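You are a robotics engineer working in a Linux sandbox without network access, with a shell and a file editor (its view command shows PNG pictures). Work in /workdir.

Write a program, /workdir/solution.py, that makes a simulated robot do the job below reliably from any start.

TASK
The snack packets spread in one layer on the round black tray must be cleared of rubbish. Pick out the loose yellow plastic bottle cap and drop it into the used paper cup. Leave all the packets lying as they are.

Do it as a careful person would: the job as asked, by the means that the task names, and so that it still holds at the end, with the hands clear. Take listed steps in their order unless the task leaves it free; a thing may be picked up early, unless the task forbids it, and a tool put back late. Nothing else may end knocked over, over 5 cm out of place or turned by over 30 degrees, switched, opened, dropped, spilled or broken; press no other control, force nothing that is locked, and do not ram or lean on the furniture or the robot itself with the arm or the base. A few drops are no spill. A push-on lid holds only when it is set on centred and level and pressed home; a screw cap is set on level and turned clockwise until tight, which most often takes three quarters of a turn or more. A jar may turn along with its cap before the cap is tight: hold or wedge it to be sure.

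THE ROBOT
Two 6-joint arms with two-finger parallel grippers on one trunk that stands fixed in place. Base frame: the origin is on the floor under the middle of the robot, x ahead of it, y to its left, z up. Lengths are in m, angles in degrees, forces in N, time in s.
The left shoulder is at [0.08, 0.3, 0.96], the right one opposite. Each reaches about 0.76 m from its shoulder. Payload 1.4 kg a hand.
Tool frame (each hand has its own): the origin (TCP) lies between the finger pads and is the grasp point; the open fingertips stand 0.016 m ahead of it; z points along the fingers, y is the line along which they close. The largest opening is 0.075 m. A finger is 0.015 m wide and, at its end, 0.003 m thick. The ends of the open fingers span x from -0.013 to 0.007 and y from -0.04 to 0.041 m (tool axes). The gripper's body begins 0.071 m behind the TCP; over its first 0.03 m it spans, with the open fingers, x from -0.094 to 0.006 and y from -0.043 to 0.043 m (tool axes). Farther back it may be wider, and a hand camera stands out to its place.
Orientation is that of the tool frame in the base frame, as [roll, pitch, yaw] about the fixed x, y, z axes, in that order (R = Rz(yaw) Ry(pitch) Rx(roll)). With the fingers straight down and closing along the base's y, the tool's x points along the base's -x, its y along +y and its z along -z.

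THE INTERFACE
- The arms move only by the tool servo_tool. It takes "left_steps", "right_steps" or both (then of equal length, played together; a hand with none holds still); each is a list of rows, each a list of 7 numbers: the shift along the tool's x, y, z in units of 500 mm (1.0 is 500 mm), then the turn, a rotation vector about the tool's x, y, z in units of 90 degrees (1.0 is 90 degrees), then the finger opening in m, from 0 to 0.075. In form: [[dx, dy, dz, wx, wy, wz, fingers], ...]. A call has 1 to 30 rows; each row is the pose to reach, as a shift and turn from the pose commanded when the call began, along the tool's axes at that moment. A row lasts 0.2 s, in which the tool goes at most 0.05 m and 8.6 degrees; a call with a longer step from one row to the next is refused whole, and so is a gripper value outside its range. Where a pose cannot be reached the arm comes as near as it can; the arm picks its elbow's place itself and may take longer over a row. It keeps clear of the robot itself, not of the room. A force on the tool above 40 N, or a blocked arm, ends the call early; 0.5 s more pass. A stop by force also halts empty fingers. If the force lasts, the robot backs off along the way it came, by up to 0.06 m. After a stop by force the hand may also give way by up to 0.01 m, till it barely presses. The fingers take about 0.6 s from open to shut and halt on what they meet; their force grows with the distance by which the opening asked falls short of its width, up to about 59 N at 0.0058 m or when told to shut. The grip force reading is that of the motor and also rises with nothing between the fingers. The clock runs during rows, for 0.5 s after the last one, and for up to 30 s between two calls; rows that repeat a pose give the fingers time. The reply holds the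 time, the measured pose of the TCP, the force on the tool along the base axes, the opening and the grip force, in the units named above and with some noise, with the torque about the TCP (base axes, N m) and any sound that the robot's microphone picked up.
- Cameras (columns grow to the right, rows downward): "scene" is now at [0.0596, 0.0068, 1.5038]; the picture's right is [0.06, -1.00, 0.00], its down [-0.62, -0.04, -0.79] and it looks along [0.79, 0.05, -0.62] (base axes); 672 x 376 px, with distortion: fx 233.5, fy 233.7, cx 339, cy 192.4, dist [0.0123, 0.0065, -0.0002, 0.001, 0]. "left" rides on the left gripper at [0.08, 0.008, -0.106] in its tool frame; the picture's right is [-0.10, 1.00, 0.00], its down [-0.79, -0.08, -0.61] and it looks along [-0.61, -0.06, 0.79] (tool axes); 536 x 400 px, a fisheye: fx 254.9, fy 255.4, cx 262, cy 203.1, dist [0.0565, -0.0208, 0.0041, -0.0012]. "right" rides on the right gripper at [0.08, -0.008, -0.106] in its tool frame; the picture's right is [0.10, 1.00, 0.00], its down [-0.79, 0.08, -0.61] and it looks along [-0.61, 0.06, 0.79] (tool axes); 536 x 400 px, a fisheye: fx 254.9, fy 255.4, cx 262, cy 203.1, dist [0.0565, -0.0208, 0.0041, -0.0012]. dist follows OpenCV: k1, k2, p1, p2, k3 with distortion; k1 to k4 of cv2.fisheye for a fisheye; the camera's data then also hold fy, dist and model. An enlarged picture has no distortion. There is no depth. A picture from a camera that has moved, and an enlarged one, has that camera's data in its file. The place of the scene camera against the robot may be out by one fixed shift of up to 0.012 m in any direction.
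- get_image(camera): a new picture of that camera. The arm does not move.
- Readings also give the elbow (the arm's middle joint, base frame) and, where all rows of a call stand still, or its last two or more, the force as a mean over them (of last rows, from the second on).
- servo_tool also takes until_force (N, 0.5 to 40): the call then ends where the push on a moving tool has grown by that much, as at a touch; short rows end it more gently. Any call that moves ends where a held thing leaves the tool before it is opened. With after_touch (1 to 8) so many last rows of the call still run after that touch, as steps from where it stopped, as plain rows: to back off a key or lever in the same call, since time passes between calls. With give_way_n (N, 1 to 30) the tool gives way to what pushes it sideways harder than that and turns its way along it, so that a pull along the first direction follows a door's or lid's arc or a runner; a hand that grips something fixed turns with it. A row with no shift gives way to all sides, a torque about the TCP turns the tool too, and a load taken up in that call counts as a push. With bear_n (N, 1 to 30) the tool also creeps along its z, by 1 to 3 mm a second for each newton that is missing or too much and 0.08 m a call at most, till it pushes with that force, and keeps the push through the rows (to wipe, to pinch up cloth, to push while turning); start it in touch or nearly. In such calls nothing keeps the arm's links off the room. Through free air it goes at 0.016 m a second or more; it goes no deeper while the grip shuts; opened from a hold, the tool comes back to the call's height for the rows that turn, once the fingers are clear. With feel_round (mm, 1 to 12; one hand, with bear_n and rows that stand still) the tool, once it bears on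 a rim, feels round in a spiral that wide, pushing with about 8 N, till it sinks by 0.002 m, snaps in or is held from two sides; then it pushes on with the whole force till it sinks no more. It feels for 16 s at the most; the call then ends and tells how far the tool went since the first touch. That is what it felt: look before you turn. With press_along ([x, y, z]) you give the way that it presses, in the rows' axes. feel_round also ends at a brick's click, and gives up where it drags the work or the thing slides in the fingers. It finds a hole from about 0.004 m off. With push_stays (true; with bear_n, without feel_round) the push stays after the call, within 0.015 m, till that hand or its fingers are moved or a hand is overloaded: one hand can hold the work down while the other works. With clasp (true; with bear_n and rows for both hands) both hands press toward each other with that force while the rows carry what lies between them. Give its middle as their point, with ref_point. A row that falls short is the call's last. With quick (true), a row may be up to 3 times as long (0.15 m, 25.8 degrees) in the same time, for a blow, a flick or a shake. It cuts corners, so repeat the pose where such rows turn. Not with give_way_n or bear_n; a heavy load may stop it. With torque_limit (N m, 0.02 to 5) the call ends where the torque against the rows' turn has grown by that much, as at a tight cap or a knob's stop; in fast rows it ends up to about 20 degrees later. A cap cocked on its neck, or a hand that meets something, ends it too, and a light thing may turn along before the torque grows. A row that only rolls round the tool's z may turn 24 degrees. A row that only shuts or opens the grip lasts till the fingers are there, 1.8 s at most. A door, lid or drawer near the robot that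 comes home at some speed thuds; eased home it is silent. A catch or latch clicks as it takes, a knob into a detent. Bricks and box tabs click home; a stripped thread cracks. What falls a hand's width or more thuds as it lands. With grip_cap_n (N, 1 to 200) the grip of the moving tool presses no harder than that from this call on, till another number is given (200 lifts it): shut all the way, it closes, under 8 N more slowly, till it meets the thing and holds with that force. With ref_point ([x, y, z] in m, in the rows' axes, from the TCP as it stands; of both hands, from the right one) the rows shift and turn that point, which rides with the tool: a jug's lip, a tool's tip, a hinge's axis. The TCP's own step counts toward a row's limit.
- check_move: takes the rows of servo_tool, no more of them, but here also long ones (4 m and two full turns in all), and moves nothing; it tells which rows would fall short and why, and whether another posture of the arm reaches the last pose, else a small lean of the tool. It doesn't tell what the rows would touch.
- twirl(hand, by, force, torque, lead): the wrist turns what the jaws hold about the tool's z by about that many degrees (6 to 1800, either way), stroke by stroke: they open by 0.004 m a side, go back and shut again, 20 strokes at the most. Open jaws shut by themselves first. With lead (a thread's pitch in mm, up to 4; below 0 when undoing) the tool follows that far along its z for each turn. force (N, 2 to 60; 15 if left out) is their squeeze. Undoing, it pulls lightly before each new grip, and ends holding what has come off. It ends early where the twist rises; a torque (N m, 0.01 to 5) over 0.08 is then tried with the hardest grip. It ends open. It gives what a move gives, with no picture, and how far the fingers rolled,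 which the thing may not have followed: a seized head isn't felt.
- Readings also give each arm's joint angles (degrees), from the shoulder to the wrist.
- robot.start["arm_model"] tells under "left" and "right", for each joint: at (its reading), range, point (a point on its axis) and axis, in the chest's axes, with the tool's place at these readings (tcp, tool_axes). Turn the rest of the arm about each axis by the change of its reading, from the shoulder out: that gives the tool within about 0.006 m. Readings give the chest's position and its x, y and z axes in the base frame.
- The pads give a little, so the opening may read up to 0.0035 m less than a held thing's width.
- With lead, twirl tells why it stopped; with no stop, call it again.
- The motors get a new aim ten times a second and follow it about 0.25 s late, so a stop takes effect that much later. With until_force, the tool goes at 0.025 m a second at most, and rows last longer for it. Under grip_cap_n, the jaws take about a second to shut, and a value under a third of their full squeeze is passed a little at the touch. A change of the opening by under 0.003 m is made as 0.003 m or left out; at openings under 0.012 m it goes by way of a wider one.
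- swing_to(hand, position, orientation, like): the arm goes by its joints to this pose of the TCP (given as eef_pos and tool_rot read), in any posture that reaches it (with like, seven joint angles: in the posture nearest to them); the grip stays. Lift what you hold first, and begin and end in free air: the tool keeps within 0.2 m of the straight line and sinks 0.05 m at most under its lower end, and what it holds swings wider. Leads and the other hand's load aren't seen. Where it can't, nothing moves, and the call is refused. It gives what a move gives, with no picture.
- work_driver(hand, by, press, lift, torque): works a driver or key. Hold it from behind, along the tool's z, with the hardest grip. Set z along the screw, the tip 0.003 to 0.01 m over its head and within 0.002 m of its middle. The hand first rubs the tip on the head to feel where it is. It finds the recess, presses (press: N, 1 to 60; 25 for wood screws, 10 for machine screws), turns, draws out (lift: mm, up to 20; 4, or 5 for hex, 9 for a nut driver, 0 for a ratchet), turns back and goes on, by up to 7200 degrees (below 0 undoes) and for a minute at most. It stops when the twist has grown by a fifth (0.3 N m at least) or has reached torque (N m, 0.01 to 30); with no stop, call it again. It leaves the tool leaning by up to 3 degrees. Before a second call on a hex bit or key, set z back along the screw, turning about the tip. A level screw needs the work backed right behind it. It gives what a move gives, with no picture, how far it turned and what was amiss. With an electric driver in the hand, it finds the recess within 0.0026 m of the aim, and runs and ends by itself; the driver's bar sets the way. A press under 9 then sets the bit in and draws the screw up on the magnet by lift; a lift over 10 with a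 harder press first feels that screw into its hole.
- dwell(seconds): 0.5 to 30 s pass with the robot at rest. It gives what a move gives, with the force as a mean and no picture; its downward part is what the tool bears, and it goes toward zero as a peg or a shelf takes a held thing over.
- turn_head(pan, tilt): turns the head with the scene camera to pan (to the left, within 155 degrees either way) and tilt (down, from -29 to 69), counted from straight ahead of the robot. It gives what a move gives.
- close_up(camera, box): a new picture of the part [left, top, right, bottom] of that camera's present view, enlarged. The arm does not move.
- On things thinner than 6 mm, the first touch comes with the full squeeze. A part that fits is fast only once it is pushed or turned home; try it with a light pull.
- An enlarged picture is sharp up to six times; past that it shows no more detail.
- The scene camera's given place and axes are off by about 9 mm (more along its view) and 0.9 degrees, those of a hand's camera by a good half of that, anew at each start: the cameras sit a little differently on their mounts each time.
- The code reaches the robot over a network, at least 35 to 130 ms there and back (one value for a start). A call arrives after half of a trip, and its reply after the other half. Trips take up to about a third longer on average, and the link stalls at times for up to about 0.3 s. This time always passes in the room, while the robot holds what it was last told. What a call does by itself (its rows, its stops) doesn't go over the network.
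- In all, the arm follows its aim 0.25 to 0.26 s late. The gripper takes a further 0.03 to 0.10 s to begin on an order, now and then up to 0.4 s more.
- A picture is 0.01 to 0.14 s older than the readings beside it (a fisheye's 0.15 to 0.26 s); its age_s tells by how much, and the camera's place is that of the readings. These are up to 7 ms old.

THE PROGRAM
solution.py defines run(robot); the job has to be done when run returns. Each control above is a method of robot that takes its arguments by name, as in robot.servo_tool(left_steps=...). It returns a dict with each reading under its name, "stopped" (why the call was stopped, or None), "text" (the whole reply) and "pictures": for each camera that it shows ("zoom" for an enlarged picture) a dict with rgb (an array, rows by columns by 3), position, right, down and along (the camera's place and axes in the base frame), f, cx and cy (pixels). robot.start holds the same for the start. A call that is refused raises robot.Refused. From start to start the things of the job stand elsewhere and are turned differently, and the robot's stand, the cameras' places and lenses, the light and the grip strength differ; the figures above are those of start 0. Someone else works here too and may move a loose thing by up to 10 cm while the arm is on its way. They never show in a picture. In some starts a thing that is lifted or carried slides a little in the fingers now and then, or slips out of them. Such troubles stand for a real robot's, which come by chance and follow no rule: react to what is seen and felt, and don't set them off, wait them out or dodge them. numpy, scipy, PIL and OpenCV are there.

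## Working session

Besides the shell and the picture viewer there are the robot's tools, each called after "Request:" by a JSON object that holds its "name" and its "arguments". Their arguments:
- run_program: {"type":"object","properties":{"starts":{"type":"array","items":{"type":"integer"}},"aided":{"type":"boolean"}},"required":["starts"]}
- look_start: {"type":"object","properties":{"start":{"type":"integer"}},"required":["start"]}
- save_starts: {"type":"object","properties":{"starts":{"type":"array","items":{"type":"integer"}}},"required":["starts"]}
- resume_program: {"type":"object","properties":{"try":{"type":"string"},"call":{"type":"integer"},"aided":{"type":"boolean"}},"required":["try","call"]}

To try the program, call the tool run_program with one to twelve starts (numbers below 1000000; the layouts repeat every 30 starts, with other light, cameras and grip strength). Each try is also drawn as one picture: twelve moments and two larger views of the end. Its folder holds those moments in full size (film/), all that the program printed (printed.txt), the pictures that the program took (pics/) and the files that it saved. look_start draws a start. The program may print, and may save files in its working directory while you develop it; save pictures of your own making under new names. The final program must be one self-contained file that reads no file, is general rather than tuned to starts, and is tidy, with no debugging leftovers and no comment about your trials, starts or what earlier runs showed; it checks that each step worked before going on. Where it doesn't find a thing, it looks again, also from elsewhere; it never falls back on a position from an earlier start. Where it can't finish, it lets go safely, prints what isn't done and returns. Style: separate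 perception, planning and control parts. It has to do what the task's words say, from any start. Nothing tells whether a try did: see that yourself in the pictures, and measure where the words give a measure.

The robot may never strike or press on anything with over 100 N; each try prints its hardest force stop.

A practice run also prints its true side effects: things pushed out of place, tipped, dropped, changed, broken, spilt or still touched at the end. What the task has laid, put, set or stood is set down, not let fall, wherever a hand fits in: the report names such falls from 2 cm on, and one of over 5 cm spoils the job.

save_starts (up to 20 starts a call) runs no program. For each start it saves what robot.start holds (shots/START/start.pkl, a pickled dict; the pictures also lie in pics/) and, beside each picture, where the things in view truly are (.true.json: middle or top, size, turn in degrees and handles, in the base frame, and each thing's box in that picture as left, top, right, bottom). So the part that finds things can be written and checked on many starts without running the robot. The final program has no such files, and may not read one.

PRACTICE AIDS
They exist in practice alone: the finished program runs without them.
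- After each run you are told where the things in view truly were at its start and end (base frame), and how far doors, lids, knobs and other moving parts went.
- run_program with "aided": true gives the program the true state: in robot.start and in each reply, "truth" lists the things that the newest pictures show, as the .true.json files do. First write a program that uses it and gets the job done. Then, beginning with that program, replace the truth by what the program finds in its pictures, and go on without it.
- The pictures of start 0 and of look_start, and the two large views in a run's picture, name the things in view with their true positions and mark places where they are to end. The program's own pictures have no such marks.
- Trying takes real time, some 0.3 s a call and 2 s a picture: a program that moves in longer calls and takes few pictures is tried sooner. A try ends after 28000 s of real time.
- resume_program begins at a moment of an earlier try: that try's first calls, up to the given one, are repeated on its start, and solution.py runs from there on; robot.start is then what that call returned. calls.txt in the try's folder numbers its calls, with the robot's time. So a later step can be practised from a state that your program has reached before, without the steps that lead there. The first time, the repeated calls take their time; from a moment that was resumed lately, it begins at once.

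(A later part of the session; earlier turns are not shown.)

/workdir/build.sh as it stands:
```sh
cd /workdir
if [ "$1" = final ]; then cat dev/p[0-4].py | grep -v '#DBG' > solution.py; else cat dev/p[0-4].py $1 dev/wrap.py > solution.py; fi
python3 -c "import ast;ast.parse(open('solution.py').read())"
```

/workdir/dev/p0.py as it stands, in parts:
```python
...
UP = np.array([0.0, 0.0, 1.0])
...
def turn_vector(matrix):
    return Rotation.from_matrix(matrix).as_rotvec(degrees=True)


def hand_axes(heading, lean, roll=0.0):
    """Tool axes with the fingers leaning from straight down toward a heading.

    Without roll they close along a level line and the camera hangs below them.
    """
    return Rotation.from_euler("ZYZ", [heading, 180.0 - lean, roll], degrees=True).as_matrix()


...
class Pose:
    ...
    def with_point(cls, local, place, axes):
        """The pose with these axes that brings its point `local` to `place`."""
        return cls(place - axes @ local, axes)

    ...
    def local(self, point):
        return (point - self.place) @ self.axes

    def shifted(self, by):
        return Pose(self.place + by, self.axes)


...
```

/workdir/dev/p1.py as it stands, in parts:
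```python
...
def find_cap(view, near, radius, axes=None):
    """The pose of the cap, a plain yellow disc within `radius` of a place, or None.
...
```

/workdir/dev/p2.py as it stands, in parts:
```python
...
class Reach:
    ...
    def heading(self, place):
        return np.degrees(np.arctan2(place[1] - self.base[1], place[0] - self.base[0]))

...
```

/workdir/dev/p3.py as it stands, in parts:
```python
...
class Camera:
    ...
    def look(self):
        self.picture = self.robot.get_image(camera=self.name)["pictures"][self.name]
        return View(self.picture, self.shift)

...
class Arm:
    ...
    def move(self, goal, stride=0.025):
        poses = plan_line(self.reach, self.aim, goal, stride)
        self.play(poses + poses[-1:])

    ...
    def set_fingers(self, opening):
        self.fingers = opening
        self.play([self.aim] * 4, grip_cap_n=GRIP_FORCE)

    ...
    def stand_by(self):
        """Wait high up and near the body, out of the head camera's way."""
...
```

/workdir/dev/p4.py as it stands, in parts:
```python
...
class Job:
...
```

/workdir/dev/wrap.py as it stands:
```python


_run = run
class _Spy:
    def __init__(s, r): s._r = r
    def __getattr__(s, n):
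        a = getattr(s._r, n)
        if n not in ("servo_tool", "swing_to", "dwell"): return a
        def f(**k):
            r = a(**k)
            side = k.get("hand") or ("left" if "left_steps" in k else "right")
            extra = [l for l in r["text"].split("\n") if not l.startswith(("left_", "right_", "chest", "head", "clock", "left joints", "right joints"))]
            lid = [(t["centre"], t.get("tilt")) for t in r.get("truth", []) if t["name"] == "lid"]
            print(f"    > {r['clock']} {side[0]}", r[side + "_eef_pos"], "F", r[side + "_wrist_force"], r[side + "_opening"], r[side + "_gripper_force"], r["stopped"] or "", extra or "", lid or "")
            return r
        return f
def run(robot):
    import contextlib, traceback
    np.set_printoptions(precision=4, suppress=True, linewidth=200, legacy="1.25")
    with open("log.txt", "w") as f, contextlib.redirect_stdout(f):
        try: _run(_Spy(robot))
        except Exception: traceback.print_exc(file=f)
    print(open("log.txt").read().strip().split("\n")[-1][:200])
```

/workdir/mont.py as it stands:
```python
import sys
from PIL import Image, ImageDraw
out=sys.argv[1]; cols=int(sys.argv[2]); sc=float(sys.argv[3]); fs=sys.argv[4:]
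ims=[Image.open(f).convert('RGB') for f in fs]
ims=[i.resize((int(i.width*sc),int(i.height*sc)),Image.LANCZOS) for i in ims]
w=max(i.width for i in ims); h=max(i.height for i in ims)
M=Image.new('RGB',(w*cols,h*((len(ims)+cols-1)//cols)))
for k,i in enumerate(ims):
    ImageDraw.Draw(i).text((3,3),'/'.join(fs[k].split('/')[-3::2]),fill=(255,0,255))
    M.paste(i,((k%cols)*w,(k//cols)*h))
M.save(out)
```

Request:
{"name": "run_program", "arguments": {"starts": [1,2,3,4,5,6,7,8,9,10,11,12], "aided": true}}

```text
start 1: the program ran to its end; ended at 18 s after 16 calls; force stops 0; side effects: none; picture: runs/007_start1/film.png
truly, at the start (base frame, m): lid middle [0.69, 0.15, 0.921], turned 0.0 degrees; used paper cup middle [0.67, -0.15, 0.967], turned 0.0 degrees; peanut packet middle [0.691, 0.238, 0.928], turned 90.0 degrees; peanut packet middle [0.691, 0.045, 0.928], turned 90.0 degrees; bean packet middle [0.818, 0.172, 0.928], turned 1.0 degrees; tumbler middle [0.67, 0.45, 0.956], turned 0.0 degrees; kitchen scale tare button middle [0.614, 0.595, 0.929], slid to -0.0 (shut 0.0, open 0.002); round tray middle [0.733, 0.14, 0.922], turned 0.0 degrees; top counter drawer middle [0.775, 0.47, 0.778], slid to 0.0 (shut 0.0, open 0.475)
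truly, at the end (base frame, m): lid middle [0.69, 0.15, 0.921], turned 0.0 degrees; used paper cup middle [0.67, -0.15, 0.967], turned 0.0 degrees; peanut packet middle [0.691, 0.238, 0.928], turned 90.0 degrees; peanut packet middle [0.691, 0.045, 0.928], turned 90.0 degrees; bean packet middle [0.818, 0.172, 0.928], turned 1.0 degrees; round tray middle [0.733, 0.14, 0.922], turned 0.0 degrees; tumbler middle [0.67, 0.45, 0.956], turned 0.0 degrees; pint glass middle [0.85, 0.46, 0.985], turned 0.0 degrees; sponge middle [0.87, -0.1, 0.926]; top counter drawer middle [0.775, 0.47, 0.778], slid to 0.0 (shut 0.0, open 0.475); bottle opener middle [1.043, 0.25, 0.917], turned 0.0 degrees
truly, parts that move: kitchen scale tare button slides from 0 (shut) to 2 (open) mm: -0 at the start, -0 to -0 on the way, -0 at the end; top counter drawer slides from 0 (shut) to 475 (open) mm: 0 at the start, 0 to 0 on the way, 0 at the end
AttributeError: 'NoneType' object has no attribute 'pose'

start 2: the program ran to its end; ended at 18 s after 16 calls; force stops 0; side effects: none; picture: runs/007_start2/film.png
truly, at the start (base frame, m): lid middle [0.69, 0.15, 0.921], turned 0.0 degrees; used paper cup middle [0.67, -0.15, 0.967], turned 0.0 degrees; peanut packet middle [0.691, 0.238, 0.928], turned 90.0 degrees; peanut packet middle [0.691, 0.045, 0.928], turned 90.0 degrees; bean packet middle [0.818, 0.172, 0.928], turned 1.0 degrees; tumbler middle [0.67, 0.45, 0.956], turned 0.0 degrees; kitchen scale tare button middle [0.614, 0.595, 0.929], slid to -0.0 (shut 0.0, open 0.002); round tray middle [0.733, 0.14, 0.922], turned 0.0 degrees; top counter drawer middle [0.775, 0.47, 0.778], slid to 0.0 (shut 0.0, open 0.475)
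truly, at the end (base frame, m): lid middle [0.69, 0.15, 0.921], turned 0.0 degrees; used paper cup middle [0.67, -0.15, 0.967], turned 0.0 degrees; peanut packet middle [0.691, 0.238, 0.928], turned 90.0 degrees; peanut packet middle [0.691, 0.045, 0.928], turned 90.0 degrees; bean packet middle [0.818, 0.172, 0.928], turned 1.0 degrees; round tray middle [0.733, 0.14, 0.922], turned 0.0 degrees; tumbler middle [0.67, 0.45, 0.956], turned 0.0 degrees; pint glass middle [0.85, 0.46, 0.985], turned 0.0 degrees; sponge middle [0.87, -0.1, 0.926]; top counter drawer middle [0.775, 0.47, 0.778], slid to 0.0 (shut 0.0, open 0.475); bottle opener middle [1.043, 0.25, 0.917], turned 0.0 degrees
truly, parts that move: kitchen scale tare button slides from 0 (shut) to 2 (open) mm: -0 at the start, -0 to -0 on the way, -0 at the end; top counter drawer slides from 0 (shut) to 475 (open) mm: 0 at the start, 0 to 0 on the way, 0 at the end
AttributeError: 'NoneType' object has no attribute 'pose'

start 3: the program ran to its end; ended at 18 s after 16 calls; force stops 0; side effects: none; picture: runs/007_start3/film.png
truly, at the start (base frame, m): lid middle [0.69, 0.15, 0.921], turned 0.0 degrees; used paper cup middle [0.67, -0.15, 0.967], turned 0.0 degrees; peanut packet middle [0.691, 0.238, 0.928], turned 90.0 degrees; peanut packet middle [0.691, 0.045, 0.928], turned 90.0 degrees; bean packet middle [0.818, 0.172, 0.928], turned 1.0 degrees; tumbler middle [0.67, 0.45, 0.956], turned 0.0 degrees; kitchen scale tare button middle [0.614, 0.595, 0.929], slid to -0.0 (shut 0.0, open 0.002); round tray middle [0.733, 0.14, 0.922], turned 0.0 degrees; top counter drawer middle [0.775, 0.47, 0.778], slid to 0.0 (shut 0.0, open 0.475)
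truly, at the end (base frame, m): lid middle [0.69, 0.15, 0.921], turned 0.0 degrees; used paper cup middle [0.67, -0.15, 0.967], turned 0.0 degrees; peanut packet middle [0.691, 0.238, 0.928], turned 90.0 degrees; peanut packet middle [0.691, 0.045, 0.928], turned 90.0 degrees; bean packet middle [0.818, 0.172, 0.928], turned 1.0 degrees; round tray middle [0.733, 0.14, 0.922], turned 0.0 degrees; tumbler middle [0.67, 0.45, 0.956], turned 0.0 degrees; pint glass middle [0.85, 0.46, 0.985], turned 0.0 degrees; sponge middle [0.87, -0.1, 0.926]; top counter drawer middle [0.775, 0.47, 0.778], slid to 0.0 (shut 0.0, open 0.475); bottle opener middle [1.043, 0.25, 0.917], turned 0.0 degrees
truly, parts that move: kitchen scale tare button slides from 0 (shut) to 2 (open) mm: -0 at the start, -0 to -0 on the way, -0 at the end; top counter drawer slides from 0 (shut) to 475 (open) mm: 0 at the start, 0 to 0 on the way, 0 at the end
AttributeError: 'NoneType' object has no attribute 'pose'

start 4: the program ran to its end; ended at 46 s after 46 calls; force stops 0; side effects: none; picture: runs/007_start4/film.png
truly, at the start (base frame, m): lid middle [0.69, 0.15, 0.921], turned 0.0 degrees; used paper cup middle [0.67, -0.15, 0.967], turned 0.0 degrees; peanut packet middle [0.691, 0.238, 0.928], turned 90.0 degrees; peanut packet middle [0.691, 0.045, 0.928], turned 90.0 degrees; bean packet middle [0.818, 0.172, 0.928], turned 1.0 degrees; tumbler middle [0.67, 0.45, 0.956], turned 0.0 degrees; kitchen scale tare button middle [0.614, 0.595, 0.929], slid to -0.0 (shut 0.0, open 0.002); round tray middle [0.733, 0.14, 0.922], turned 0.0 degrees; top counter drawer middle [0.775, 0.47, 0.778], slid to 0.0 (shut 0.0, open 0.475)
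truly, at the end (base frame, m): used paper cup middle [0.672, -0.151, 0.967], turned 0.0 degrees; peanut packet middle [0.691, 0.238, 0.928], turned 90.0 degrees; peanut packet middle [0.691, 0.045, 0.928], turned 90.0 degrees; bean packet middle [0.818, 0.172, 0.928], turned 1.0 degrees; tumbler middle [0.67, 0.45, 0.956], turned 0.0 degrees; round tray middle [0.733, 0.14, 0.922], turned 0.0 degrees
truly, parts that move: kitchen scale tare button slides from 0 (shut) to 2 (open) mm: -0 at the start, -0 to -0 on the way, -0 at the end; top counter drawer slides from 0 (shut) to 475 (open) mm: 0 at the start, 0 to 0 on the way, 0 at the end; second counter drawer slides from 0 (shut) to 475 (open) mm: 0 at the start, 0 to 0 on the way, 0 at the end; spray bottle trigger turns from 0 (shut) to 20 (open) degrees: -0 at the start, -0 to -0 on the way, -0 at the end
    > 45.7 l [0.4417, 0.2999, 1.1244] F [0.4, -0.6, -2.8] 0.06 0.1   [([0.679, -0.153, 0.923], 1)]

start 5: the program ran to its end; ended at 48 s after 46 calls; force stops 0; side effects: none; picture: runs/007_start5/film.png
truly, at the start (base frame, m): lid middle [0.69, 0.15, 0.921], turned 0.0 degrees; used paper cup middle [0.67, -0.15, 0.967], turned 0.0 degrees; peanut packet middle [0.691, 0.238, 0.928], turned 90.0 degrees; peanut packet middle [0.691, 0.045, 0.928], turned 90.0 degrees; bean packet middle [0.818, 0.172, 0.928], turned 1.0 degrees; tumbler middle [0.67, 0.45, 0.956], turned 0.0 degrees; kitchen scale tare button middle [0.614, 0.595, 0.929], slid to -0.0 (shut 0.0, open 0.002); round tray middle [0.733, 0.14, 0.922], turned 0.0 degrees; top counter drawer middle [0.775, 0.47, 0.778], slid to 0.0 (shut 0.0, open 0.475)
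truly, at the end (base frame, m): used paper cup middle [0.67, -0.151, 0.967], turned 0.0 degrees; peanut packet middle [0.691, 0.238, 0.928], turned 90.0 degrees; peanut packet middle [0.691, 0.045, 0.928], turned 90.0 degrees; bean packet middle [0.818, 0.172, 0.928], turned 1.0 degrees; tumbler middle [0.67, 0.45, 0.956], turned 0.0 degrees; round tray middle [0.733, 0.14, 0.922], turned 0.0 degrees
truly, parts that move: kitchen scale tare button slides from 0 (shut) to 2 (open) mm: -0 at the start, -0 to -0 on the way, -0 at the end; top counter drawer slides from 0 (shut) to 475 (open) mm: 0 at the start, 0 to 0 on the way, 0 at the end; second counter drawer slides from 0 (shut) to 475 (open) mm: 0 at the start, 0 to 0 on the way, 0 at the end
    > 48.1 l [0.4422, 0.3002, 1.1257] F [1.6, -1.1, -1.2] 0.06 0.0   [([0.676, -0.154, 0.923], 1)]

start 6: the program ran to its end; ended at 25 s after 23 calls; force stops 0; side effects: none; picture: runs/007_start6/film.png
truly, at the start (base frame, m): lid middle [0.64, 0.15, 0.921], turned 0.0 degrees; used paper cup middle [0.62, -0.15, 0.967], turned 0.0 degrees; peanut packet middle [0.641, 0.238, 0.928], turned 90.0 degrees; peanut packet middle [0.641, 0.045, 0.928], turned 90.0 degrees; bean packet middle [0.768, 0.172, 0.928], turned 1.0 degrees; tumbler middle [0.62, 0.45, 0.956], turned 0.0 degrees; round tray middle [0.683, 0.14, 0.922], turned 0.0 degrees; kitchen scale tare button middle [0.564, 0.595, 0.929], slid to -0.0 (shut 0.0, open 0.002); top counter drawer middle [0.725, 0.47, 0.778], slid to 0.0 (shut 0.0, open 0.475); tea towel middle [0.8, -0.287, 0.913], its own corners [[0.967, -0.401, 0.911], [0.965, -0.396, 0.913], [0.958, -0.397, 0.914], [0.954, -0.397, 0.916]], 26% lying open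; kitchen scale middle [0.65, 0.65, 0.919], turned -90.0 degrees; counter cupboard door middle [0.527, -0.109, 0.51], turned to 0.0 degrees (shut 0.0, open 94.0); pint glass middle [0.8, 0.46, 0.985], turned 0.0 degrees; second counter drawer middle [0.725, 0.47, 0.635], slid to 0.0 (shut 0.0, open 0.475)
truly, at the end (base frame, m): lid middle [0.64, 0.15, 0.921], turned 0.0 degrees; used paper cup middle [0.62, -0.15, 0.967], turned 0.0 degrees; peanut packet middle [0.641, 0.238, 0.928], turned 90.0 degrees; peanut packet middle [0.641, 0.045, 0.928], turned 90.0 degrees; bean packet middle [0.768, 0.172, 0.928], turned 1.0 degrees; round tray middle [0.683, 0.14, 0.922], turned 0.0 degrees; tumbler middle [0.62, 0.45, 0.956], turned 0.0 degrees; sponge middle [0.82, -0.1, 0.926]; pint glass middle [0.8, 0.46, 0.985], turned 0.0 degrees; bottle opener middle [0.993, 0.25, 0.917], turned 0.0 degrees; top counter drawer middle [0.725, 0.47, 0.778], slid to 0.0 (shut 0.0, open 0.475); tea towel middle [0.8, -0.287, 0.913], its own corners [[0.967, -0.401, 0.911], [0.965, -0.396, 0.913], [0.958, -0.397, 0.914], [0.954, -0.397, 0.916]], 26% lying open; pint glass middle [0.94, 0.43, 0.985], turned 0.0 degrees; counter cupboard door middle [0.527, -0.109, 0.51], turned to 0.0 degrees (shut 0.0, open 94.0); kitchen scale tare button middle [0.564, 0.595, 0.929], slid to -0.0 (shut 0.0, open 0.002)
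truly, parts that move: kitchen scale tare button slides from 0 (shut) to 2 (open) mm: -0 at the start, -0 to -0 on the way, -0 at the end; top counter drawer slides from 0 (shut) to 475 (open) mm: 0 at the start, 0 to 0 on the way, 0 at the end; counter cupboard door turns from 0 (shut) to 94 (open) degrees: 0 at the start, 0 to 0 on the way, 0 at the end; second counter drawer slides from 0 (shut) to 475 (open) mm: 0 at the start, 0 to 0 on the way, 0 at the end
AttributeError: 'NoneType' object has no attribute 'pose'

start 7: the program ran to its end; ended at 32 s after 34 calls; force stops 0; side effects: cold tea/cap is still touched; picture: runs/007_start7/film.png
truly, at the start (base frame, m): lid middle [0.69, 0.15, 0.921], turned 0.0 degrees; used paper cup middle [0.67, -0.15, 0.967], turned 0.0 degrees; peanut packet middle [0.691, 0.238, 0.928], turned 90.0 degrees; peanut packet middle [0.691, 0.045, 0.928], turned 90.0 degrees; bean packet middle [0.818, 0.172, 0.928], turned 1.0 degrees; tumbler middle [0.67, 0.45, 0.956], turned 0.0 degrees; round tray middle [0.733, 0.14, 0.922], turned 0.0 degrees; kitchen scale tare button middle [0.614, 0.595, 0.929], slid to -0.0 (shut 0.0, open 0.002); top counter drawer middle [0.775, 0.47, 0.778], slid to 0.0 (shut 0.0, open 0.475)
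truly, at the end (base frame, m): lid middle [0.661, 0.154, 0.979], turned -2.0 degrees; used paper cup middle [0.67, -0.15, 0.967], turned 0.0 degrees; peanut packet middle [0.691, 0.238, 0.928], turned 90.0 degrees; peanut packet middle [0.691, 0.045, 0.928], turned 90.0 degrees; bean packet middle [0.818, 0.172, 0.928], turned 1.0 degrees; round tray middle [0.733, 0.14, 0.922], turned 0.0 degrees; tumbler middle [0.67, 0.45, 0.956], turned 0.0 degrees; sponge middle [0.87, -0.1, 0.926]; pint glass middle [0.85, 0.46, 0.985], turned 0.0 degrees; bottle opener middle [1.043, 0.25, 0.917], turned 0.0 degrees; top counter drawer middle [0.775, 0.47, 0.778], slid to 0.0 (shut 0.0, open 0.475); pint glass middle [0.99, 0.43, 0.985], turned 0.0 degrees; kitchen scale tare button middle [0.614, 0.595, 0.929], slid to -0.0 (shut 0.0, open 0.002)
truly, parts that move: kitchen scale tare button slides from 0 (shut) to 2 (open) mm: -0 at the start, -0 to -0 on the way, -0 at the end; top counter drawer slides from 0 (shut) to 475 (open) mm: 0 at the start, 0 to 0 on the way, 0 at the end; second counter drawer slides from 0 (shut) to 475 (open) mm: 0 at the start, 0 to 0 on the way, 0 at the end
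AttributeError: 'NoneType' object has no attribute 'shifted'

start 8: the program ran to its end; ended at 18 s after 16 calls; force stops 0; side effects: none; picture: runs/007_start8/film.png
truly, at the start (base frame, m): lid middle [0.69, 0.15, 0.921], turned 0.0 degrees; used paper cup middle [0.67, -0.15, 0.967], turned 0.0 degrees; peanut packet middle [0.691, 0.238, 0.928], turned 90.0 degrees; peanut packet middle [0.691, 0.045, 0.928], turned 90.0 degrees; bean packet middle [0.818, 0.172, 0.928], turned 1.0 degrees; tumbler middle [0.67, 0.45, 0.956], turned 0.0 degrees; round tray middle [0.733, 0.14, 0.922], turned 0.0 degrees; kitchen scale tare button middle [0.614, 0.595, 0.929], slid to -0.0 (shut 0.0, open 0.002); top counter drawer middle [0.775, 0.47, 0.778], slid to 0.0 (shut 0.0, open 0.475)
truly, at the end (base frame, m): lid middle [0.69, 0.15, 0.921], turned 0.0 degrees; used paper cup middle [0.67, -0.15, 0.967], turned 0.0 degrees; peanut packet middle [0.691, 0.238, 0.928], turned 90.0 degrees; peanut packet middle [0.691, 0.045, 0.928], turned 90.0 degrees; bean packet middle [0.818, 0.172, 0.928], turned 1.0 degrees; round tray middle [0.733, 0.14, 0.922], turned 0.0 degrees; tumbler middle [0.67, 0.45, 0.956], turned 0.0 degrees; pint glass middle [0.85, 0.46, 0.985], turned 0.0 degrees; sponge middle [0.87, -0.1, 0.926]; top counter drawer middle [0.775, 0.47, 0.778], slid to 0.0 (shut 0.0, open 0.475); bottle opener middle [1.043, 0.25, 0.917], turned 0.0 degrees; kitchen scale tare button middle [0.614, 0.595, 0.929], slid to -0.0 (shut 0.0, open 0.002); pint glass middle [0.99, 0.43, 0.985], turned 0.0 degrees
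truly, parts that move: kitchen scale tare button slides from 0 (shut) to 2 (open) mm: -0 at the start, -0 to -0 on the way, -0 at the end; top counter drawer slides from 0 (shut) to 475 (open) mm: 0 at the start, 0 to 0 on the way, 0 at the end
AttributeError: 'NoneType' object has no attribute 'pose'

start 9: the program ran to its end; ended at 18 s after 16 calls; force stops 0; side effects: none; picture: runs/007_start9/film.png
truly, at the start (base frame, m): lid middle [0.69, 0.15, 0.921], turned 0.0 degrees; used paper cup middle [0.67, -0.15, 0.967], turned 0.0 degrees; peanut packet middle [0.691, 0.238, 0.928], turned 90.0 degrees; peanut packet middle [0.691, 0.045, 0.928], turned 90.0 degrees; bean packet middle [0.818, 0.172, 0.928], turned 1.0 degrees; tumbler middle [0.67, 0.45, 0.956], turned 0.0 degrees; kitchen scale tare button middle [0.614, 0.595, 0.929], slid to -0.0 (shut 0.0, open 0.002); round tray middle [0.733, 0.14, 0.922], turned 0.0 degrees; top counter drawer middle [0.775, 0.47, 0.778], slid to 0.0 (shut 0.0, open 0.475)
truly, at the end (base frame, m): lid middle [0.69, 0.15, 0.921], turned 0.0 degrees; used paper cup middle [0.67, -0.15, 0.967], turned 0.0 degrees; peanut packet middle [0.691, 0.238, 0.928], turned 90.0 degrees; peanut packet middle [0.691, 0.045, 0.928], turned 90.0 degrees; bean packet middle [0.818, 0.172, 0.928], turned 1.0 degrees; round tray middle [0.733, 0.14, 0.922], turned 0.0 degrees; tumbler middle [0.67, 0.45, 0.956], turned 0.0 degrees; pint glass middle [0.85, 0.46, 0.985], turned 0.0 degrees; sponge middle [0.87, -0.1, 0.926]; top counter drawer middle [0.775, 0.47, 0.778], slid to 0.0 (shut 0.0, open 0.475); bottle opener middle [1.043, 0.25, 0.917], turned 0.0 degrees; kitchen scale tare button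 middle [0.614, 0.595, 0.929], slid to -0.0 (shut 0.0, open 0.002)
truly, parts that move: kitchen scale tare button slides from 0 (shut) to 2 (open) mm: -0 at the start, -0 to -0 on the way, -0 at the end; top counter drawer slides from 0 (shut) to 475 (open) mm: 0 at the start, 0 to 0 on the way, 0 at the end
TypeError: unsupported operand type(s) for -: 'NoneType' and 'float'

start 10: the program ran to its end; ended at 19 s after 16 calls; force stops 0; side effects: none; picture: runs/007_start10/film.png
truly, at the start (base frame, m): lid middle [0.69, 0.15, 0.921], turned 0.0 degrees; used paper cup middle [0.67, -0.15, 0.967], turned 0.0 degrees; peanut packet middle [0.691, 0.238, 0.928], turned 90.0 degrees; peanut packet middle [0.691, 0.045, 0.928], turned 90.0 degrees; bean packet middle [0.818, 0.172, 0.928], turned 1.0 degrees; tumbler middle [0.67, 0.45, 0.956], turned 0.0 degrees; kitchen scale tare button middle [0.614, 0.595, 0.929], slid to -0.0 (shut 0.0, open 0.002); round tray middle [0.733, 0.14, 0.922], turned 0.0 degrees; top counter drawer middle [0.775, 0.47, 0.778], slid to 0.0 (shut 0.0, open 0.475)
truly, at the end (base frame, m): lid middle [0.69, 0.15, 0.921], turned 0.0 degrees; used paper cup middle [0.67, -0.15, 0.967], turned 0.0 degrees; peanut packet middle [0.691, 0.238, 0.928], turned 90.0 degrees; peanut packet middle [0.691, 0.045, 0.928], turned 90.0 degrees; bean packet middle [0.818, 0.172, 0.928], turned 1.0 degrees; round tray middle [0.733, 0.14, 0.922], turned 0.0 degrees; tumbler middle [0.67, 0.45, 0.956], turned 0.0 degrees; sponge middle [0.87, -0.1, 0.926]; pint glass middle [0.85, 0.46, 0.985], turned 0.0 degrees; top counter drawer middle [0.775, 0.47, 0.778], slid to 0.0 (shut 0.0, open 0.475); bottle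 opener middle [1.043, 0.25, 0.917], turned 0.0 degrees; kitchen scale tare button middle [0.614, 0.595, 0.929], slid to -0.0 (shut 0.0, open 0.002)
truly, parts that move: kitchen scale tare button slides from 0 (shut) to 2 (open) mm: -0 at the start, -0 to -0 on the way, -0 at the end; top counter drawer slides from 0 (shut) to 475 (open) mm: 0 at the start, 0 to 0 on the way, 0 at the end
AttributeError: 'NoneType' object has no attribute 'pose'

start 11: the program ran to its end; ended at 49 s after 46 calls; force stops 0; side effects: none; picture: runs/007_start11/film.png
truly, at the start (base frame, m): lid middle [0.69, 0.15, 0.921], turned 0.0 degrees; used paper cup middle [0.67, -0.15, 0.967], turned 0.0 degrees; peanut packet middle [0.691, 0.238, 0.928], turned 90.0 degrees; peanut packet middle [0.691, 0.045, 0.928], turned 90.0 degrees; bean packet middle [0.818, 0.172, 0.928], turned 1.0 degrees; tumbler middle [0.67, 0.45, 0.956], turned 0.0 degrees; round tray middle [0.733, 0.14, 0.922], turned 0.0 degrees; kitchen scale tare button middle [0.614, 0.595, 0.929], slid to -0.0 (shut 0.0, open 0.002); top counter drawer middle [0.775, 0.47, 0.778], slid to 0.0 (shut 0.0, open 0.475)
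truly, at the end (base frame, m): used paper cup middle [0.672, -0.15, 0.967], turned -1.0 degrees; peanut packet middle [0.691, 0.238, 0.928], turned 90.0 degrees; peanut packet middle [0.691, 0.045, 0.928], turned 90.0 degrees; bean packet middle [0.818, 0.172, 0.928], turned 1.0 degrees; tumbler middle [0.67, 0.45, 0.956], turned 0.0 degrees; round tray middle [0.733, 0.14, 0.922], turned 0.0 degrees
truly, parts that move: kitchen scale tare button slides from 0 (shut) to 2 (open) mm: -0 at the start, -0 to -0 on the way, -0 at the end; top counter drawer slides from 0 (shut) to 475 (open) mm: 0 at the start, 0 to 0 on the way, 0 at the end; second counter drawer slides from 0 (shut) to 475 (open) mm: 0 at the start, 0 to 0 on the way, 0 at the end; spray bottle trigger turns from 0 (shut) to 20 (open) degrees: -0 at the start, -0 to -0 on the way, -0 at the end
    > 48.4 l [0.4416, 0.3006, 1.1246] F [-0.4, -0.3, -2.2] 0.0598 0.1   [([0.673, -0.157, 0.923], 1)]

start 12: the program ran to its end; ended at 48 s after 46 calls; force stops 0; side effects: none; picture: runs/007_start12/film.png
truly, at the start (base frame, m): lid middle [0.64, 0.1, 0.921], turned 0.0 degrees; used paper cup middle [0.62, -0.2, 0.967], turned 0.0 degrees; peanut packet middle [0.641, 0.188, 0.928], turned 90.0 degrees; peanut packet middle [0.641, -0.005, 0.928], turned 90.0 degrees; bean packet middle [0.768, 0.122, 0.928], turned 1.0 degrees; tumbler middle [0.62, 0.4, 0.956], turned 0.0 degrees; kitchen scale tare button middle [0.564, 0.545, 0.929], slid to -0.0 (shut 0.0, open 0.002); round tray middle [0.683, 0.09, 0.922], turned 0.0 degrees; top counter drawer middle [0.725, 0.42, 0.778], slid to 0.0 (shut 0.0, open 0.475); kitchen scale middle [0.65, 0.6, 0.919], turned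 -90.0 degrees; tea towel middle [0.8, -0.337, 0.913], its own corners [[0.967, -0.451, 0.911], [0.965, -0.446, 0.913], [0.958, -0.447, 0.914], [0.954, -0.447, 0.916]], 26% lying open; counter cupboard door middle [0.527, -0.159, 0.51], turned to 0.0 degrees (shut 0.0, open 94.0); pint glass middle [0.8, 0.41, 0.985], turned 0.0 degrees; second counter drawer middle [0.725, 0.42, 0.635], slid to 0.0 (shut 0.0, open 0.475)
truly, at the end (base frame, m): used paper cup middle [0.623, -0.2, 0.967], turned -4.0 degrees; peanut packet middle [0.642, 0.187, 0.928], turned 90.0 degrees; peanut packet middle [0.642, -0.006, 0.928], turned 90.0 degrees; bean packet middle [0.769, 0.121, 0.928], turned 1.0 degrees; tumbler middle [0.62, 0.4, 0.956], turned 0.0 degrees; kitchen scale tare button middle [0.564, 0.545, 0.929], slid to -0.0 (shut 0.0, open 0.002); round tray middle [0.683, 0.09, 0.922], turned 0.0 degrees; tea towel middle [0.8, -0.337, 0.913], its own corners [[0.967, -0.451, 0.911], [0.965, -0.446, 0.913], [0.958, -0.447, 0.914], [0.954, -0.447, 0.916]], 26% lying open; pint glass middle [0.8, 0.41, 0.985], turned 0.0 degrees; counter cupboard door middle [0.527, -0.159, 0.51], turned to 0.0 degrees (shut 0.0, open 94.0); kitchen scale middle [0.65, 0.6, 0.919], turned -90.0 degrees
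truly, parts that move: kitchen scale tare button slides from 0 (shut) to 2 (open) mm: -0 at the start, -0 to -0 on the way, -0 at the end; top counter drawer slides from 0 (shut) to 475 (open) mm: 0 at the start, 0 to 0 on the way, 0 at the end; counter cupboard door turns from 0 (shut) to 94 (open) degrees: 0 at the start, 0 to 0 on the way, 0 at the end; second counter drawer slides from 0 (shut) to 475 (open) mm: 0 at the start, 0 to 0 on the way, 0 at the end; spray bottle trigger turns from 0 (shut) to 20 (open) degrees: -0 at the start, -0 to -0 on the way, -0 at the end
    > 47.8 l [0.4414, 0.3008, 1.1261] F [0.7, -0.3, -1.2] 0.06 0.1   [([0.63, -0.204, 0.923], 1)]
```

```bash
cd /workdir; for s in 1 2 3 8 9 10; do echo "== $s"; grep -E '^(shift|cap|tray|  lean|scene)' runs/007_start$s/log.txt; done; for s in 6 7; do echo "== $s"; grep -E '^(shift|cap|tray|  lean|cup|held)' runs/007_start$s/log.txt; done; echo == 12; tail -n +8 runs/007_start12/log.txt | head -32
```

```text
== 1
scene [0.7474 0.1455 0.9301] [0.7015 0.1535 0.9341] [ 0.672  -0.1434  0.9301] 3
shift [0.6 1.7 9. ] [ 0.3 -1.1 -0.1  0.8 -0.4 -1.6  0.2  1.8]
cap [0.6891 0.1522 0.9091] [ 1.6  2.3 -0. ] [-80.5  27.3 131.2]
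tray [0.6994 0.1575 0.9051] bias [-48.      12.     -24.9516]
  lean 46.5 room -0.3
== 2
scene [0.7232 0.1396 0.9242] [0.6816 0.1523 0.9282] [ 0.6581 -0.1458  0.9242] 3
shift [-1.7 -2.6 13.9] [ 0.3 -0.3 -0.3  1.6 -0.3 -2.7  0.3  1.4]
cap [0.6878 0.1526 0.9039] [ 3.   2.  -0.1] [-74.3  26.2 135.7]
tray [0.7212 0.1536 0.8999] bias [ -2.      14.     -24.2582]
  lean 46.0 room -8.1
== 3
scene [0.7225 0.1538 0.9217] [0.6824 0.1672 0.9257] [ 0.6573 -0.1302  0.9217] 3
shift [-0.5 -0.1 -5.8] [-0.1 -0.3  0.1  0.   0.   0.1 -0.1  0.2]
cap [0.6882 0.1498 0.9104] [ 1.3  2.  -0. ] [-69.2  36.7 119. ]
tray [0.7025 0.1498 0.9064] bias [-20.      -4.     -15.3557]
  lean 46.5 room -5.0
== 8
scene [0.7346 0.138  0.898 ] [0.6969 0.152  0.902 ] [ 0.6745 -0.1476  0.898 ] 3
shift [ 3.  -1.7 11.5] [-1.2 -0.8 -0.4  0.9  0.9 -1.1  0.7  0.9]
cap [0.6935 0.147  0.918 ] [ 0.5  0.2 -0. ] [-58.5  22.2  91. ]
tray [0.7386 0.136  0.914 ] bias [ 4.     -2.     16.0042]
  lean 46.0 room -0.4
== 9
scene [0.7186 0.1291 0.9103] [0.6796 0.1431 0.9143] [ 0.662  -0.156   0.9103] 3
shift [ 1.9 -1.2 -4.1] [-0.9 -0.2 -0.6  0.3  0.7 -0.9  0.7  0.7]
cap [0.6956 0.1432 0.9269] [-1.4 -1.7  0. ] [-67.2  15.3  98.4]
== 10
scene [0.7394 0.1203 0.8994] [0.7083 0.1353 0.9034] [ 0.6876 -0.1655  0.8994] 3
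shift [ 1.1  3.1 14.6] [-0.6 -0.2 -0.7 -0.1  0.6 -0.3  0.7  0.6]
cap [0.6907 0.1488 0.9153] [0.4 0.9 0. ] [-60.7   9.6  95.1]
tray [0.7314 0.1403 0.9113] bias [-8.     20.     11.8658]
  lean 46.0 room -2.3
== 6
shift [-1.8  1.1  9.1] [ 0.1  0.9 -0.3 -1.1  0.3  2.5 -0.  -2.2]
cap [0.6407 0.1481 0.9143] [-0.1  1.6  0. ] [-47.8  24.4 126.3]
tray [0.6736 0.1362 0.9103] bias [-16.      -8.     -19.1811]
  lean 36.5 room 19.2
cap [0.6416 0.1489 0.9138] [-0.3  1.6  0. ] [-30.    8.3  62.8]
  lean 36.5 room 18.8
cap [0.633  0.1495 0.9158] [ 0.8 53.8  3. ] [-18.9   4.5  10.3]
== 7
shift [-1.3  0.9  2.2] [ 0.4  0.2 -0.2 -0.  -0.2  0.1 -0.  -0.3]
cap [0.7074 0.1425 0.9382] [-1.  -3.9 -0. ] [-75.1  25.1  94.5]
tray [0.8195 0.105  0.9342] bias [100.     -38.      22.3125]
  lean 46.5 room 15.6
cap [0.7075 0.1471 0.9369] [-0.8 -4.2 -0. ] [-22.7   2.7  66.5]
  lean 46.0 room 15.7
cap [0.7053 0.1505 0.9349] [-0.9 -4.4 -0. ] [-5.2 -2.2 29.3]
  lean 45.0 room 16.3
cap None
cap [0.7036 0.1492 0.9358] [-0.7 -4.1 -0. ] [ 4.2 -1.2  1.3]
cap [0.6721 0.1566 0.9914] [-0.7 -3.   0. ] [ 3.7 -0.8  3.4]
held [ 4.7057 -0.0267 10.4422]
cup [ 0.755  -0.1836  0.9342]
== 12
shift [-5.9 -0.5 -0.3] [-0.  -0.8 -0.2 -0.6  0.1  0.8  0.1  0.5]
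    > 17.6 l [0.5941, 0.1259, 1.0521] F [7.3, -1.7, 5.3] 0.0749 0.1   [([0.64, 0.1, 0.921], 0)]
cap [0.6416 0.1058 0.9098] [ 3.2  2.4 -0. ] [-45.7  24.9 124.2]
tray [0.6446 0.1238 0.9058] bias [-46.    32.   -13.23]
  lean 40.5 room 13.6
    > 19.9 l [0.6101, 0.1158, 0.9871] F [3.1, -1.2, 2.2] 0.0749 0.0   [([0.64, 0.1, 0.921], 0)]
cap [0.6426 0.1029 0.9125] [ 3.   1.5 -0. ] [-28.9  12.4  57.7]
  lean 40.0 room 18.2
    > 21.9 l [0.6247, 0.1108, 0.9556] F [-4.4, 0.6, -0.9] 0.0749 0.0   [([0.64, 0.1, 0.921], 0)]
    > 24.7 l [0.6277, 0.1096, 0.9492] F [2.3, -1.8, 0.3] 0.0509 0.1   [([0.64, 0.1, 0.921], 0)]
cap [0.6424 0.1001 0.9137] [ 2.9  1.3 -0. ] [-10.1   6.9  19.4]
  lean 40.0 room 19.4
    > 26.7 l [0.6398, 0.1039, 0.9306] F [7.6, -0.8, 1.8] 0.0509 0.1   [([0.641, 0.099, 0.921], 0)]
    > 28.1 l [0.6398, 0.104, 0.9304] F [5.3, -1.5, 2.9] 0.0509 0.5   [([0.641, 0.099, 0.921], 0)]
cap [0.6424 0.0978 0.9142] [2.9 0.9 0. ] [2.7 2.6 0.6]
    > 31.1 l [0.6401, 0.1028, 0.9303] F [-2.1, 0.8, 1.1] 0.0401 13.9   [([0.643, 0.102, 0.922], 0)]
cap [0.6433 0.1003 0.9149] [2.3 0.3 0.2] [ 2.1 -1.2 -0. ]
    > 33.8 l [0.606, 0.1141, 0.9846] F [3.5, -0.9, -1.5] 0.0401 13.9   [([0.607, 0.112, 0.976], 2)]
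cap [0.6114 0.1101 0.967 ] [4.2 2.9 0.1] [-0.7  0.6  1.9]
held [ 0.498  -0.118  12.4965]
cup [ 0.5781 -0.1617  0.9058]
    > 37.3 l [0.5258, -0.1155, 1.0699] F [4.0, -2.0, 1.8] 0.0401 14.0   [([0.522, -0.124, 1.068], 30)]
cup [ 0.6273 -0.1907  0.9066] 0.9691516709511568
    > 39.2 l [0.619, -0.1804, 1.0719] F [-0.2, 0.2, 1.4] 0.0401 14.0   [([0.621, -0.187, 1.068], 44)]
cup [ 0.624  -0.1945  0.9118] 0.917922806721448
    > 40.3 l [0.6168, -0.1831, 1.0568] F [2.9, -3.0, 2.0] 0.0401 14.5   [([0.621, -0.187, 1.052], 43)]
cup [ 0.6221 -0.1975  0.9105] 0.9185130019239123
    > 42.0 l [0.6164, -0.1835, 1.0566] F [0.2, -1.0, 1.7] 0.06 0.1  ['heard: thud'] [([0.63, -0.204, 0.923], 1)]
    > 43.6 l [0.5566, -0.1351, 1.0753] F [5.8, -5.0, -0.6] 0.06 0.0   [([0.63, -0.204, 0.923], 1)]
    > 47.0 l [0.4416, 0.301, 1.1257] F [0.7, -0.7, -2.5] 0.06 0.0   [([0.63, -0.204, 0.923], 1)]
    > 47.8 l [0.4414, 0.3008, 1.1261] F [0.7, -0.3, -1.2] 0.06 0.1   [([0.63, -0.204, 0.923], 1)]
```

```bash
cd /workdir; cat > dev/exp3.py <<'E'
def run(robot):
    j = Job(robot); a = j.arms[0]
    a.stand_by()
    h = a.reach.heading([0.69, 0.15])
    for z in (1.03, 0.975, 0.955, 0.947, 0.94, 0.935, 0.93, 0.925, 0.92):
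        axes = hand_axes(h, 70)
        a.move(Pose.with_point(a.lens.place, np.array([0.605, 0.172, z]), axes), 0.02 if z > 1 else 0.005)
        a.set_fingers(0.07 if a.fingers > 0.072 else 0.075)
        v = a.camera.look()
        c = find_cap(v, np.array([0.69, 0.15, 0.914]), 0.06, np.eye(3))
        if c is not None: print("Z", z, "lens in cap frame", (c.local(v.place) * 1000).round(1), turn_vector(c.axes).round(1), "read lens", v.place, "cap", c.place)
        else: print("Z", z, "read lens", v.place)
    a.move(a.aim.shifted(0.06 * UP))
E
sh build.sh dev/exp3.py; ls runs/007_start6/pics runs/007_start7/pics | grep png | tr '\n' ' '
```

```text
000_left.png 000_right.png 000_scene.png 002_scene.png 003_zoom.png 004_zoom.png 010_left.png 013_zoom.png 015_zoom.png 017_left.png 018_zoom.png 021_left.png 022_zoom.png 025_left.png 026_zoom.png 000_left.png 000_right.png 000_scene.png 002_scene.png 003_zoom.png 004_zoom.png 010_left.png 013_zoom.png 015_zoom.png 017_left.png 018_zoom.png 021_left.png 022_zoom.png 026_left.png 027_zoom.png 030_left.png 031_zoom.png 034_left.png 035_zoom.png 037_left.png 038_zoom.png 039_zoom.png 
```

Request:
{"name": "run_program", "arguments": {"starts": [10], "aided": true}}

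```text
start 10: the program ran to its end; ended at 49 s after 37 calls; force stops 0; side effects: none; picture: runs/008_start10/film.png
truly, at the start (base frame, m): lid middle [0.69, 0.15, 0.921], turned 0.0 degrees; used paper cup middle [0.67, -0.15, 0.967], turned 0.0 degrees; peanut packet middle [0.691, 0.238, 0.928], turned 90.0 degrees; peanut packet middle [0.691, 0.045, 0.928], turned 90.0 degrees; bean packet middle [0.818, 0.172, 0.928], turned 1.0 degrees; tumbler middle [0.67, 0.45, 0.956], turned 0.0 degrees; kitchen scale tare button middle [0.614, 0.595, 0.929], slid to -0.0 (shut 0.0, open 0.002); round tray middle [0.733, 0.14, 0.922], turned 0.0 degrees; top counter drawer middle [0.775, 0.47, 0.778], slid to 0.0 (shut 0.0, open 0.475)
truly, at the end (base frame, m): lid middle [0.692, 0.149, 0.921], turned 0.0 degrees; used paper cup middle [0.67, -0.15, 0.967], turned 0.0 degrees; peanut packet middle [0.693, 0.237, 0.928], turned 90.0 degrees; peanut packet middle [0.693, 0.044, 0.928], turned 90.0 degrees; bean packet middle [0.82, 0.171, 0.928], turned 1.0 degrees; round tray middle [0.735, 0.14, 0.922], turned 0.0 degrees; sponge middle [0.87, -0.1, 0.926]; tumbler middle [0.67, 0.45, 0.956], turned 0.0 degrees; bottle opener middle [1.043, 0.25, 0.917], turned 0.0 degrees; pint glass middle [0.85, 0.46, 0.985], turned 0.0 degrees; pint glass middle [0.99, 0.43, 0.985], turned 0.0 degrees; top counter drawer middle [0.775, 0.47, 0.778], slid to 0.0 (shut 0.0, open 0.475); spray bottle middle [1.07, -0.13, 1.045], turned -150.0 degrees
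truly, parts that move: kitchen scale tare button slides from 0 (shut) to 2 (open) mm: -0 at the start, -0 to -0 on the way, -0 at the end; top counter drawer slides from 0 (shut) to 475 (open) mm: 0 at the start, 0 to 0 on the way, 0 at the end
    > 49.0 l [0.7274, 0.1358, 1.0097] F [-1.7, 0.3, -2.1] 0.0716 0.1   [([0.692, 0.149, 0.921], 0)]
```

```bash
cd /workdir; grep -B1 -E '^(Z|shift)' runs/008_start10/log.txt | grep -v '^--' | cut -c1-150; tail -3 runs/008_start10/log.txt; python3 mont.py pics/m.png 4 0.6 $(ls runs/007_start6/pics/*zoom.png | tail -1) $(ls runs/007_start7/pics/*zoom.png | tail -4 | head -3)
```

```text
    > 12.7 l [0.4407, 0.301, 1.1278] F [0.9, 0.4, 1.2] 0.075 0.1   [([0.69, 0.15, 0.921], 0)]
shift [ 0.7  2.8 15.2] [-0.1 -0.2  0.4 -0.1 -0.1 -0.3 -0.2  0.6]
    > 18.5 l [0.7278, 0.138, 1.0754] F [-5.4, 2.1, -1.6] 0.0691 0.1   [([0.69, 0.15, 0.921], 0)]
Z 1.03 read lens [0.6183 0.1704 1.0433]
    > 23.9 l [0.7275, 0.1375, 1.0046] F [-1.1, 0.7, -0.4] 0.075 0.1   [([0.69, 0.15, 0.921], 0)]
Z 0.975 lens in cap frame [-84.6  35.8  54.5] [4.  3.9 0.6] read lens [0.6173 0.1702 0.976 ] cap [0.6982 0.1393 0.9135]
    > 27.5 l [0.7282, 0.1359, 0.9869] F [7.6, -2.6, 2.2] 0.0691 0.0   [([0.69, 0.15, 0.921], 0)]
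Z 0.955 lens in cap frame [-72.9  25.8  42.6] [-1.5 -0.8  0. ] read lens [0.6184 0.1693 0.9569] cap [0.6918 0.1425 0.9159]
    > 31.0 l [0.7275, 0.1367, 0.9785] F [-2.1, 0.7, -0.4] 0.075 0.0   [([0.69, 0.15, 0.921], 0)]
Z 0.947 lens in cap frame [-75.4  26.2  31.6] [-0.7  1.3 -0.1] read lens [0.6177 0.1699 0.9488] cap [0.6924 0.1433 0.9159]
    > 34.2 l [0.7276, 0.1353, 0.9761] F [3.6, -0.7, 0.7] 0.0707 0.0   [([0.69, 0.15, 0.921], 0)]
Z 0.94 lens in cap frame [-74.6  25.9  28.6] [-0.6  1.2 -0.1] read lens [0.618  0.1689 0.9456] cap [0.692  0.1425 0.9158]
    > 37.7 l [0.7282, 0.1359, 0.9753] F [0.3, 0.0, -0.6] 0.0747 0.0   [([0.69, 0.15, 0.921], 0)]
Z 0.935 lens in cap frame [-74.2  25.9  27.8] [-0.8  1.1  0. ] read lens [0.6185 0.1698 0.9445] cap [0.6922 0.1436 0.9157]
    > 40.8 l [0.7274, 0.136, 0.9686] F [3.6, -1.1, 0.9] 0.0716 0.1   [([0.69, 0.15, 0.921], 0)]
Z 0.93 lens in cap frame [-75.8  26.7  12.9] [ 2.7  7.9 -0. ] read lens [0.6181 0.169  0.9379] cap [0.6913 0.1432 0.9134]
    > 44.2 l [0.7278, 0.136, 0.9691] F [-0.4, 0.0, 0.0] 0.0747 0.1   [([0.69, 0.15, 0.921], 0)]
Z 0.925 lens in cap frame [-90.   28.3  26.8] [ 3.1 -0.2 -0.1] read lens [0.6184 0.1689 0.9377] cap [0.7084 0.1419 0.9097]
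    > 47.3 l [0.7286, 0.1349, 0.9712] F [5.7, -2.2, 3.6] 0.0716 0.0   [([0.692, 0.149, 0.921], 0)]
Z 0.92 lens in cap frame [-78.9  26.7  24.6] [ 0.1 -0.4  0. ] read lens [0.6197 0.1683 0.9379] cap [0.6987 0.1417 0.9137]
    > 47.3 l [0.7286, 0.1349, 0.9712] F [5.7, -2.2, 3.6] 0.0716 0.0   [([0.692, 0.149, 0.921], 0)]
Z 0.92 lens in cap frame [-78.9  26.7  24.6] [ 0.1 -0.4  0. ] read lens [0.6197 0.1683 0.9379] cap [0.6987 0.1417 0.9137]
    > 49.0 l [0.7274, 0.1358, 1.0097] F [-1.7, 0.3, -2.1] 0.0716 0.1   [([0.692, 0.149, 0.921], 0)]
```

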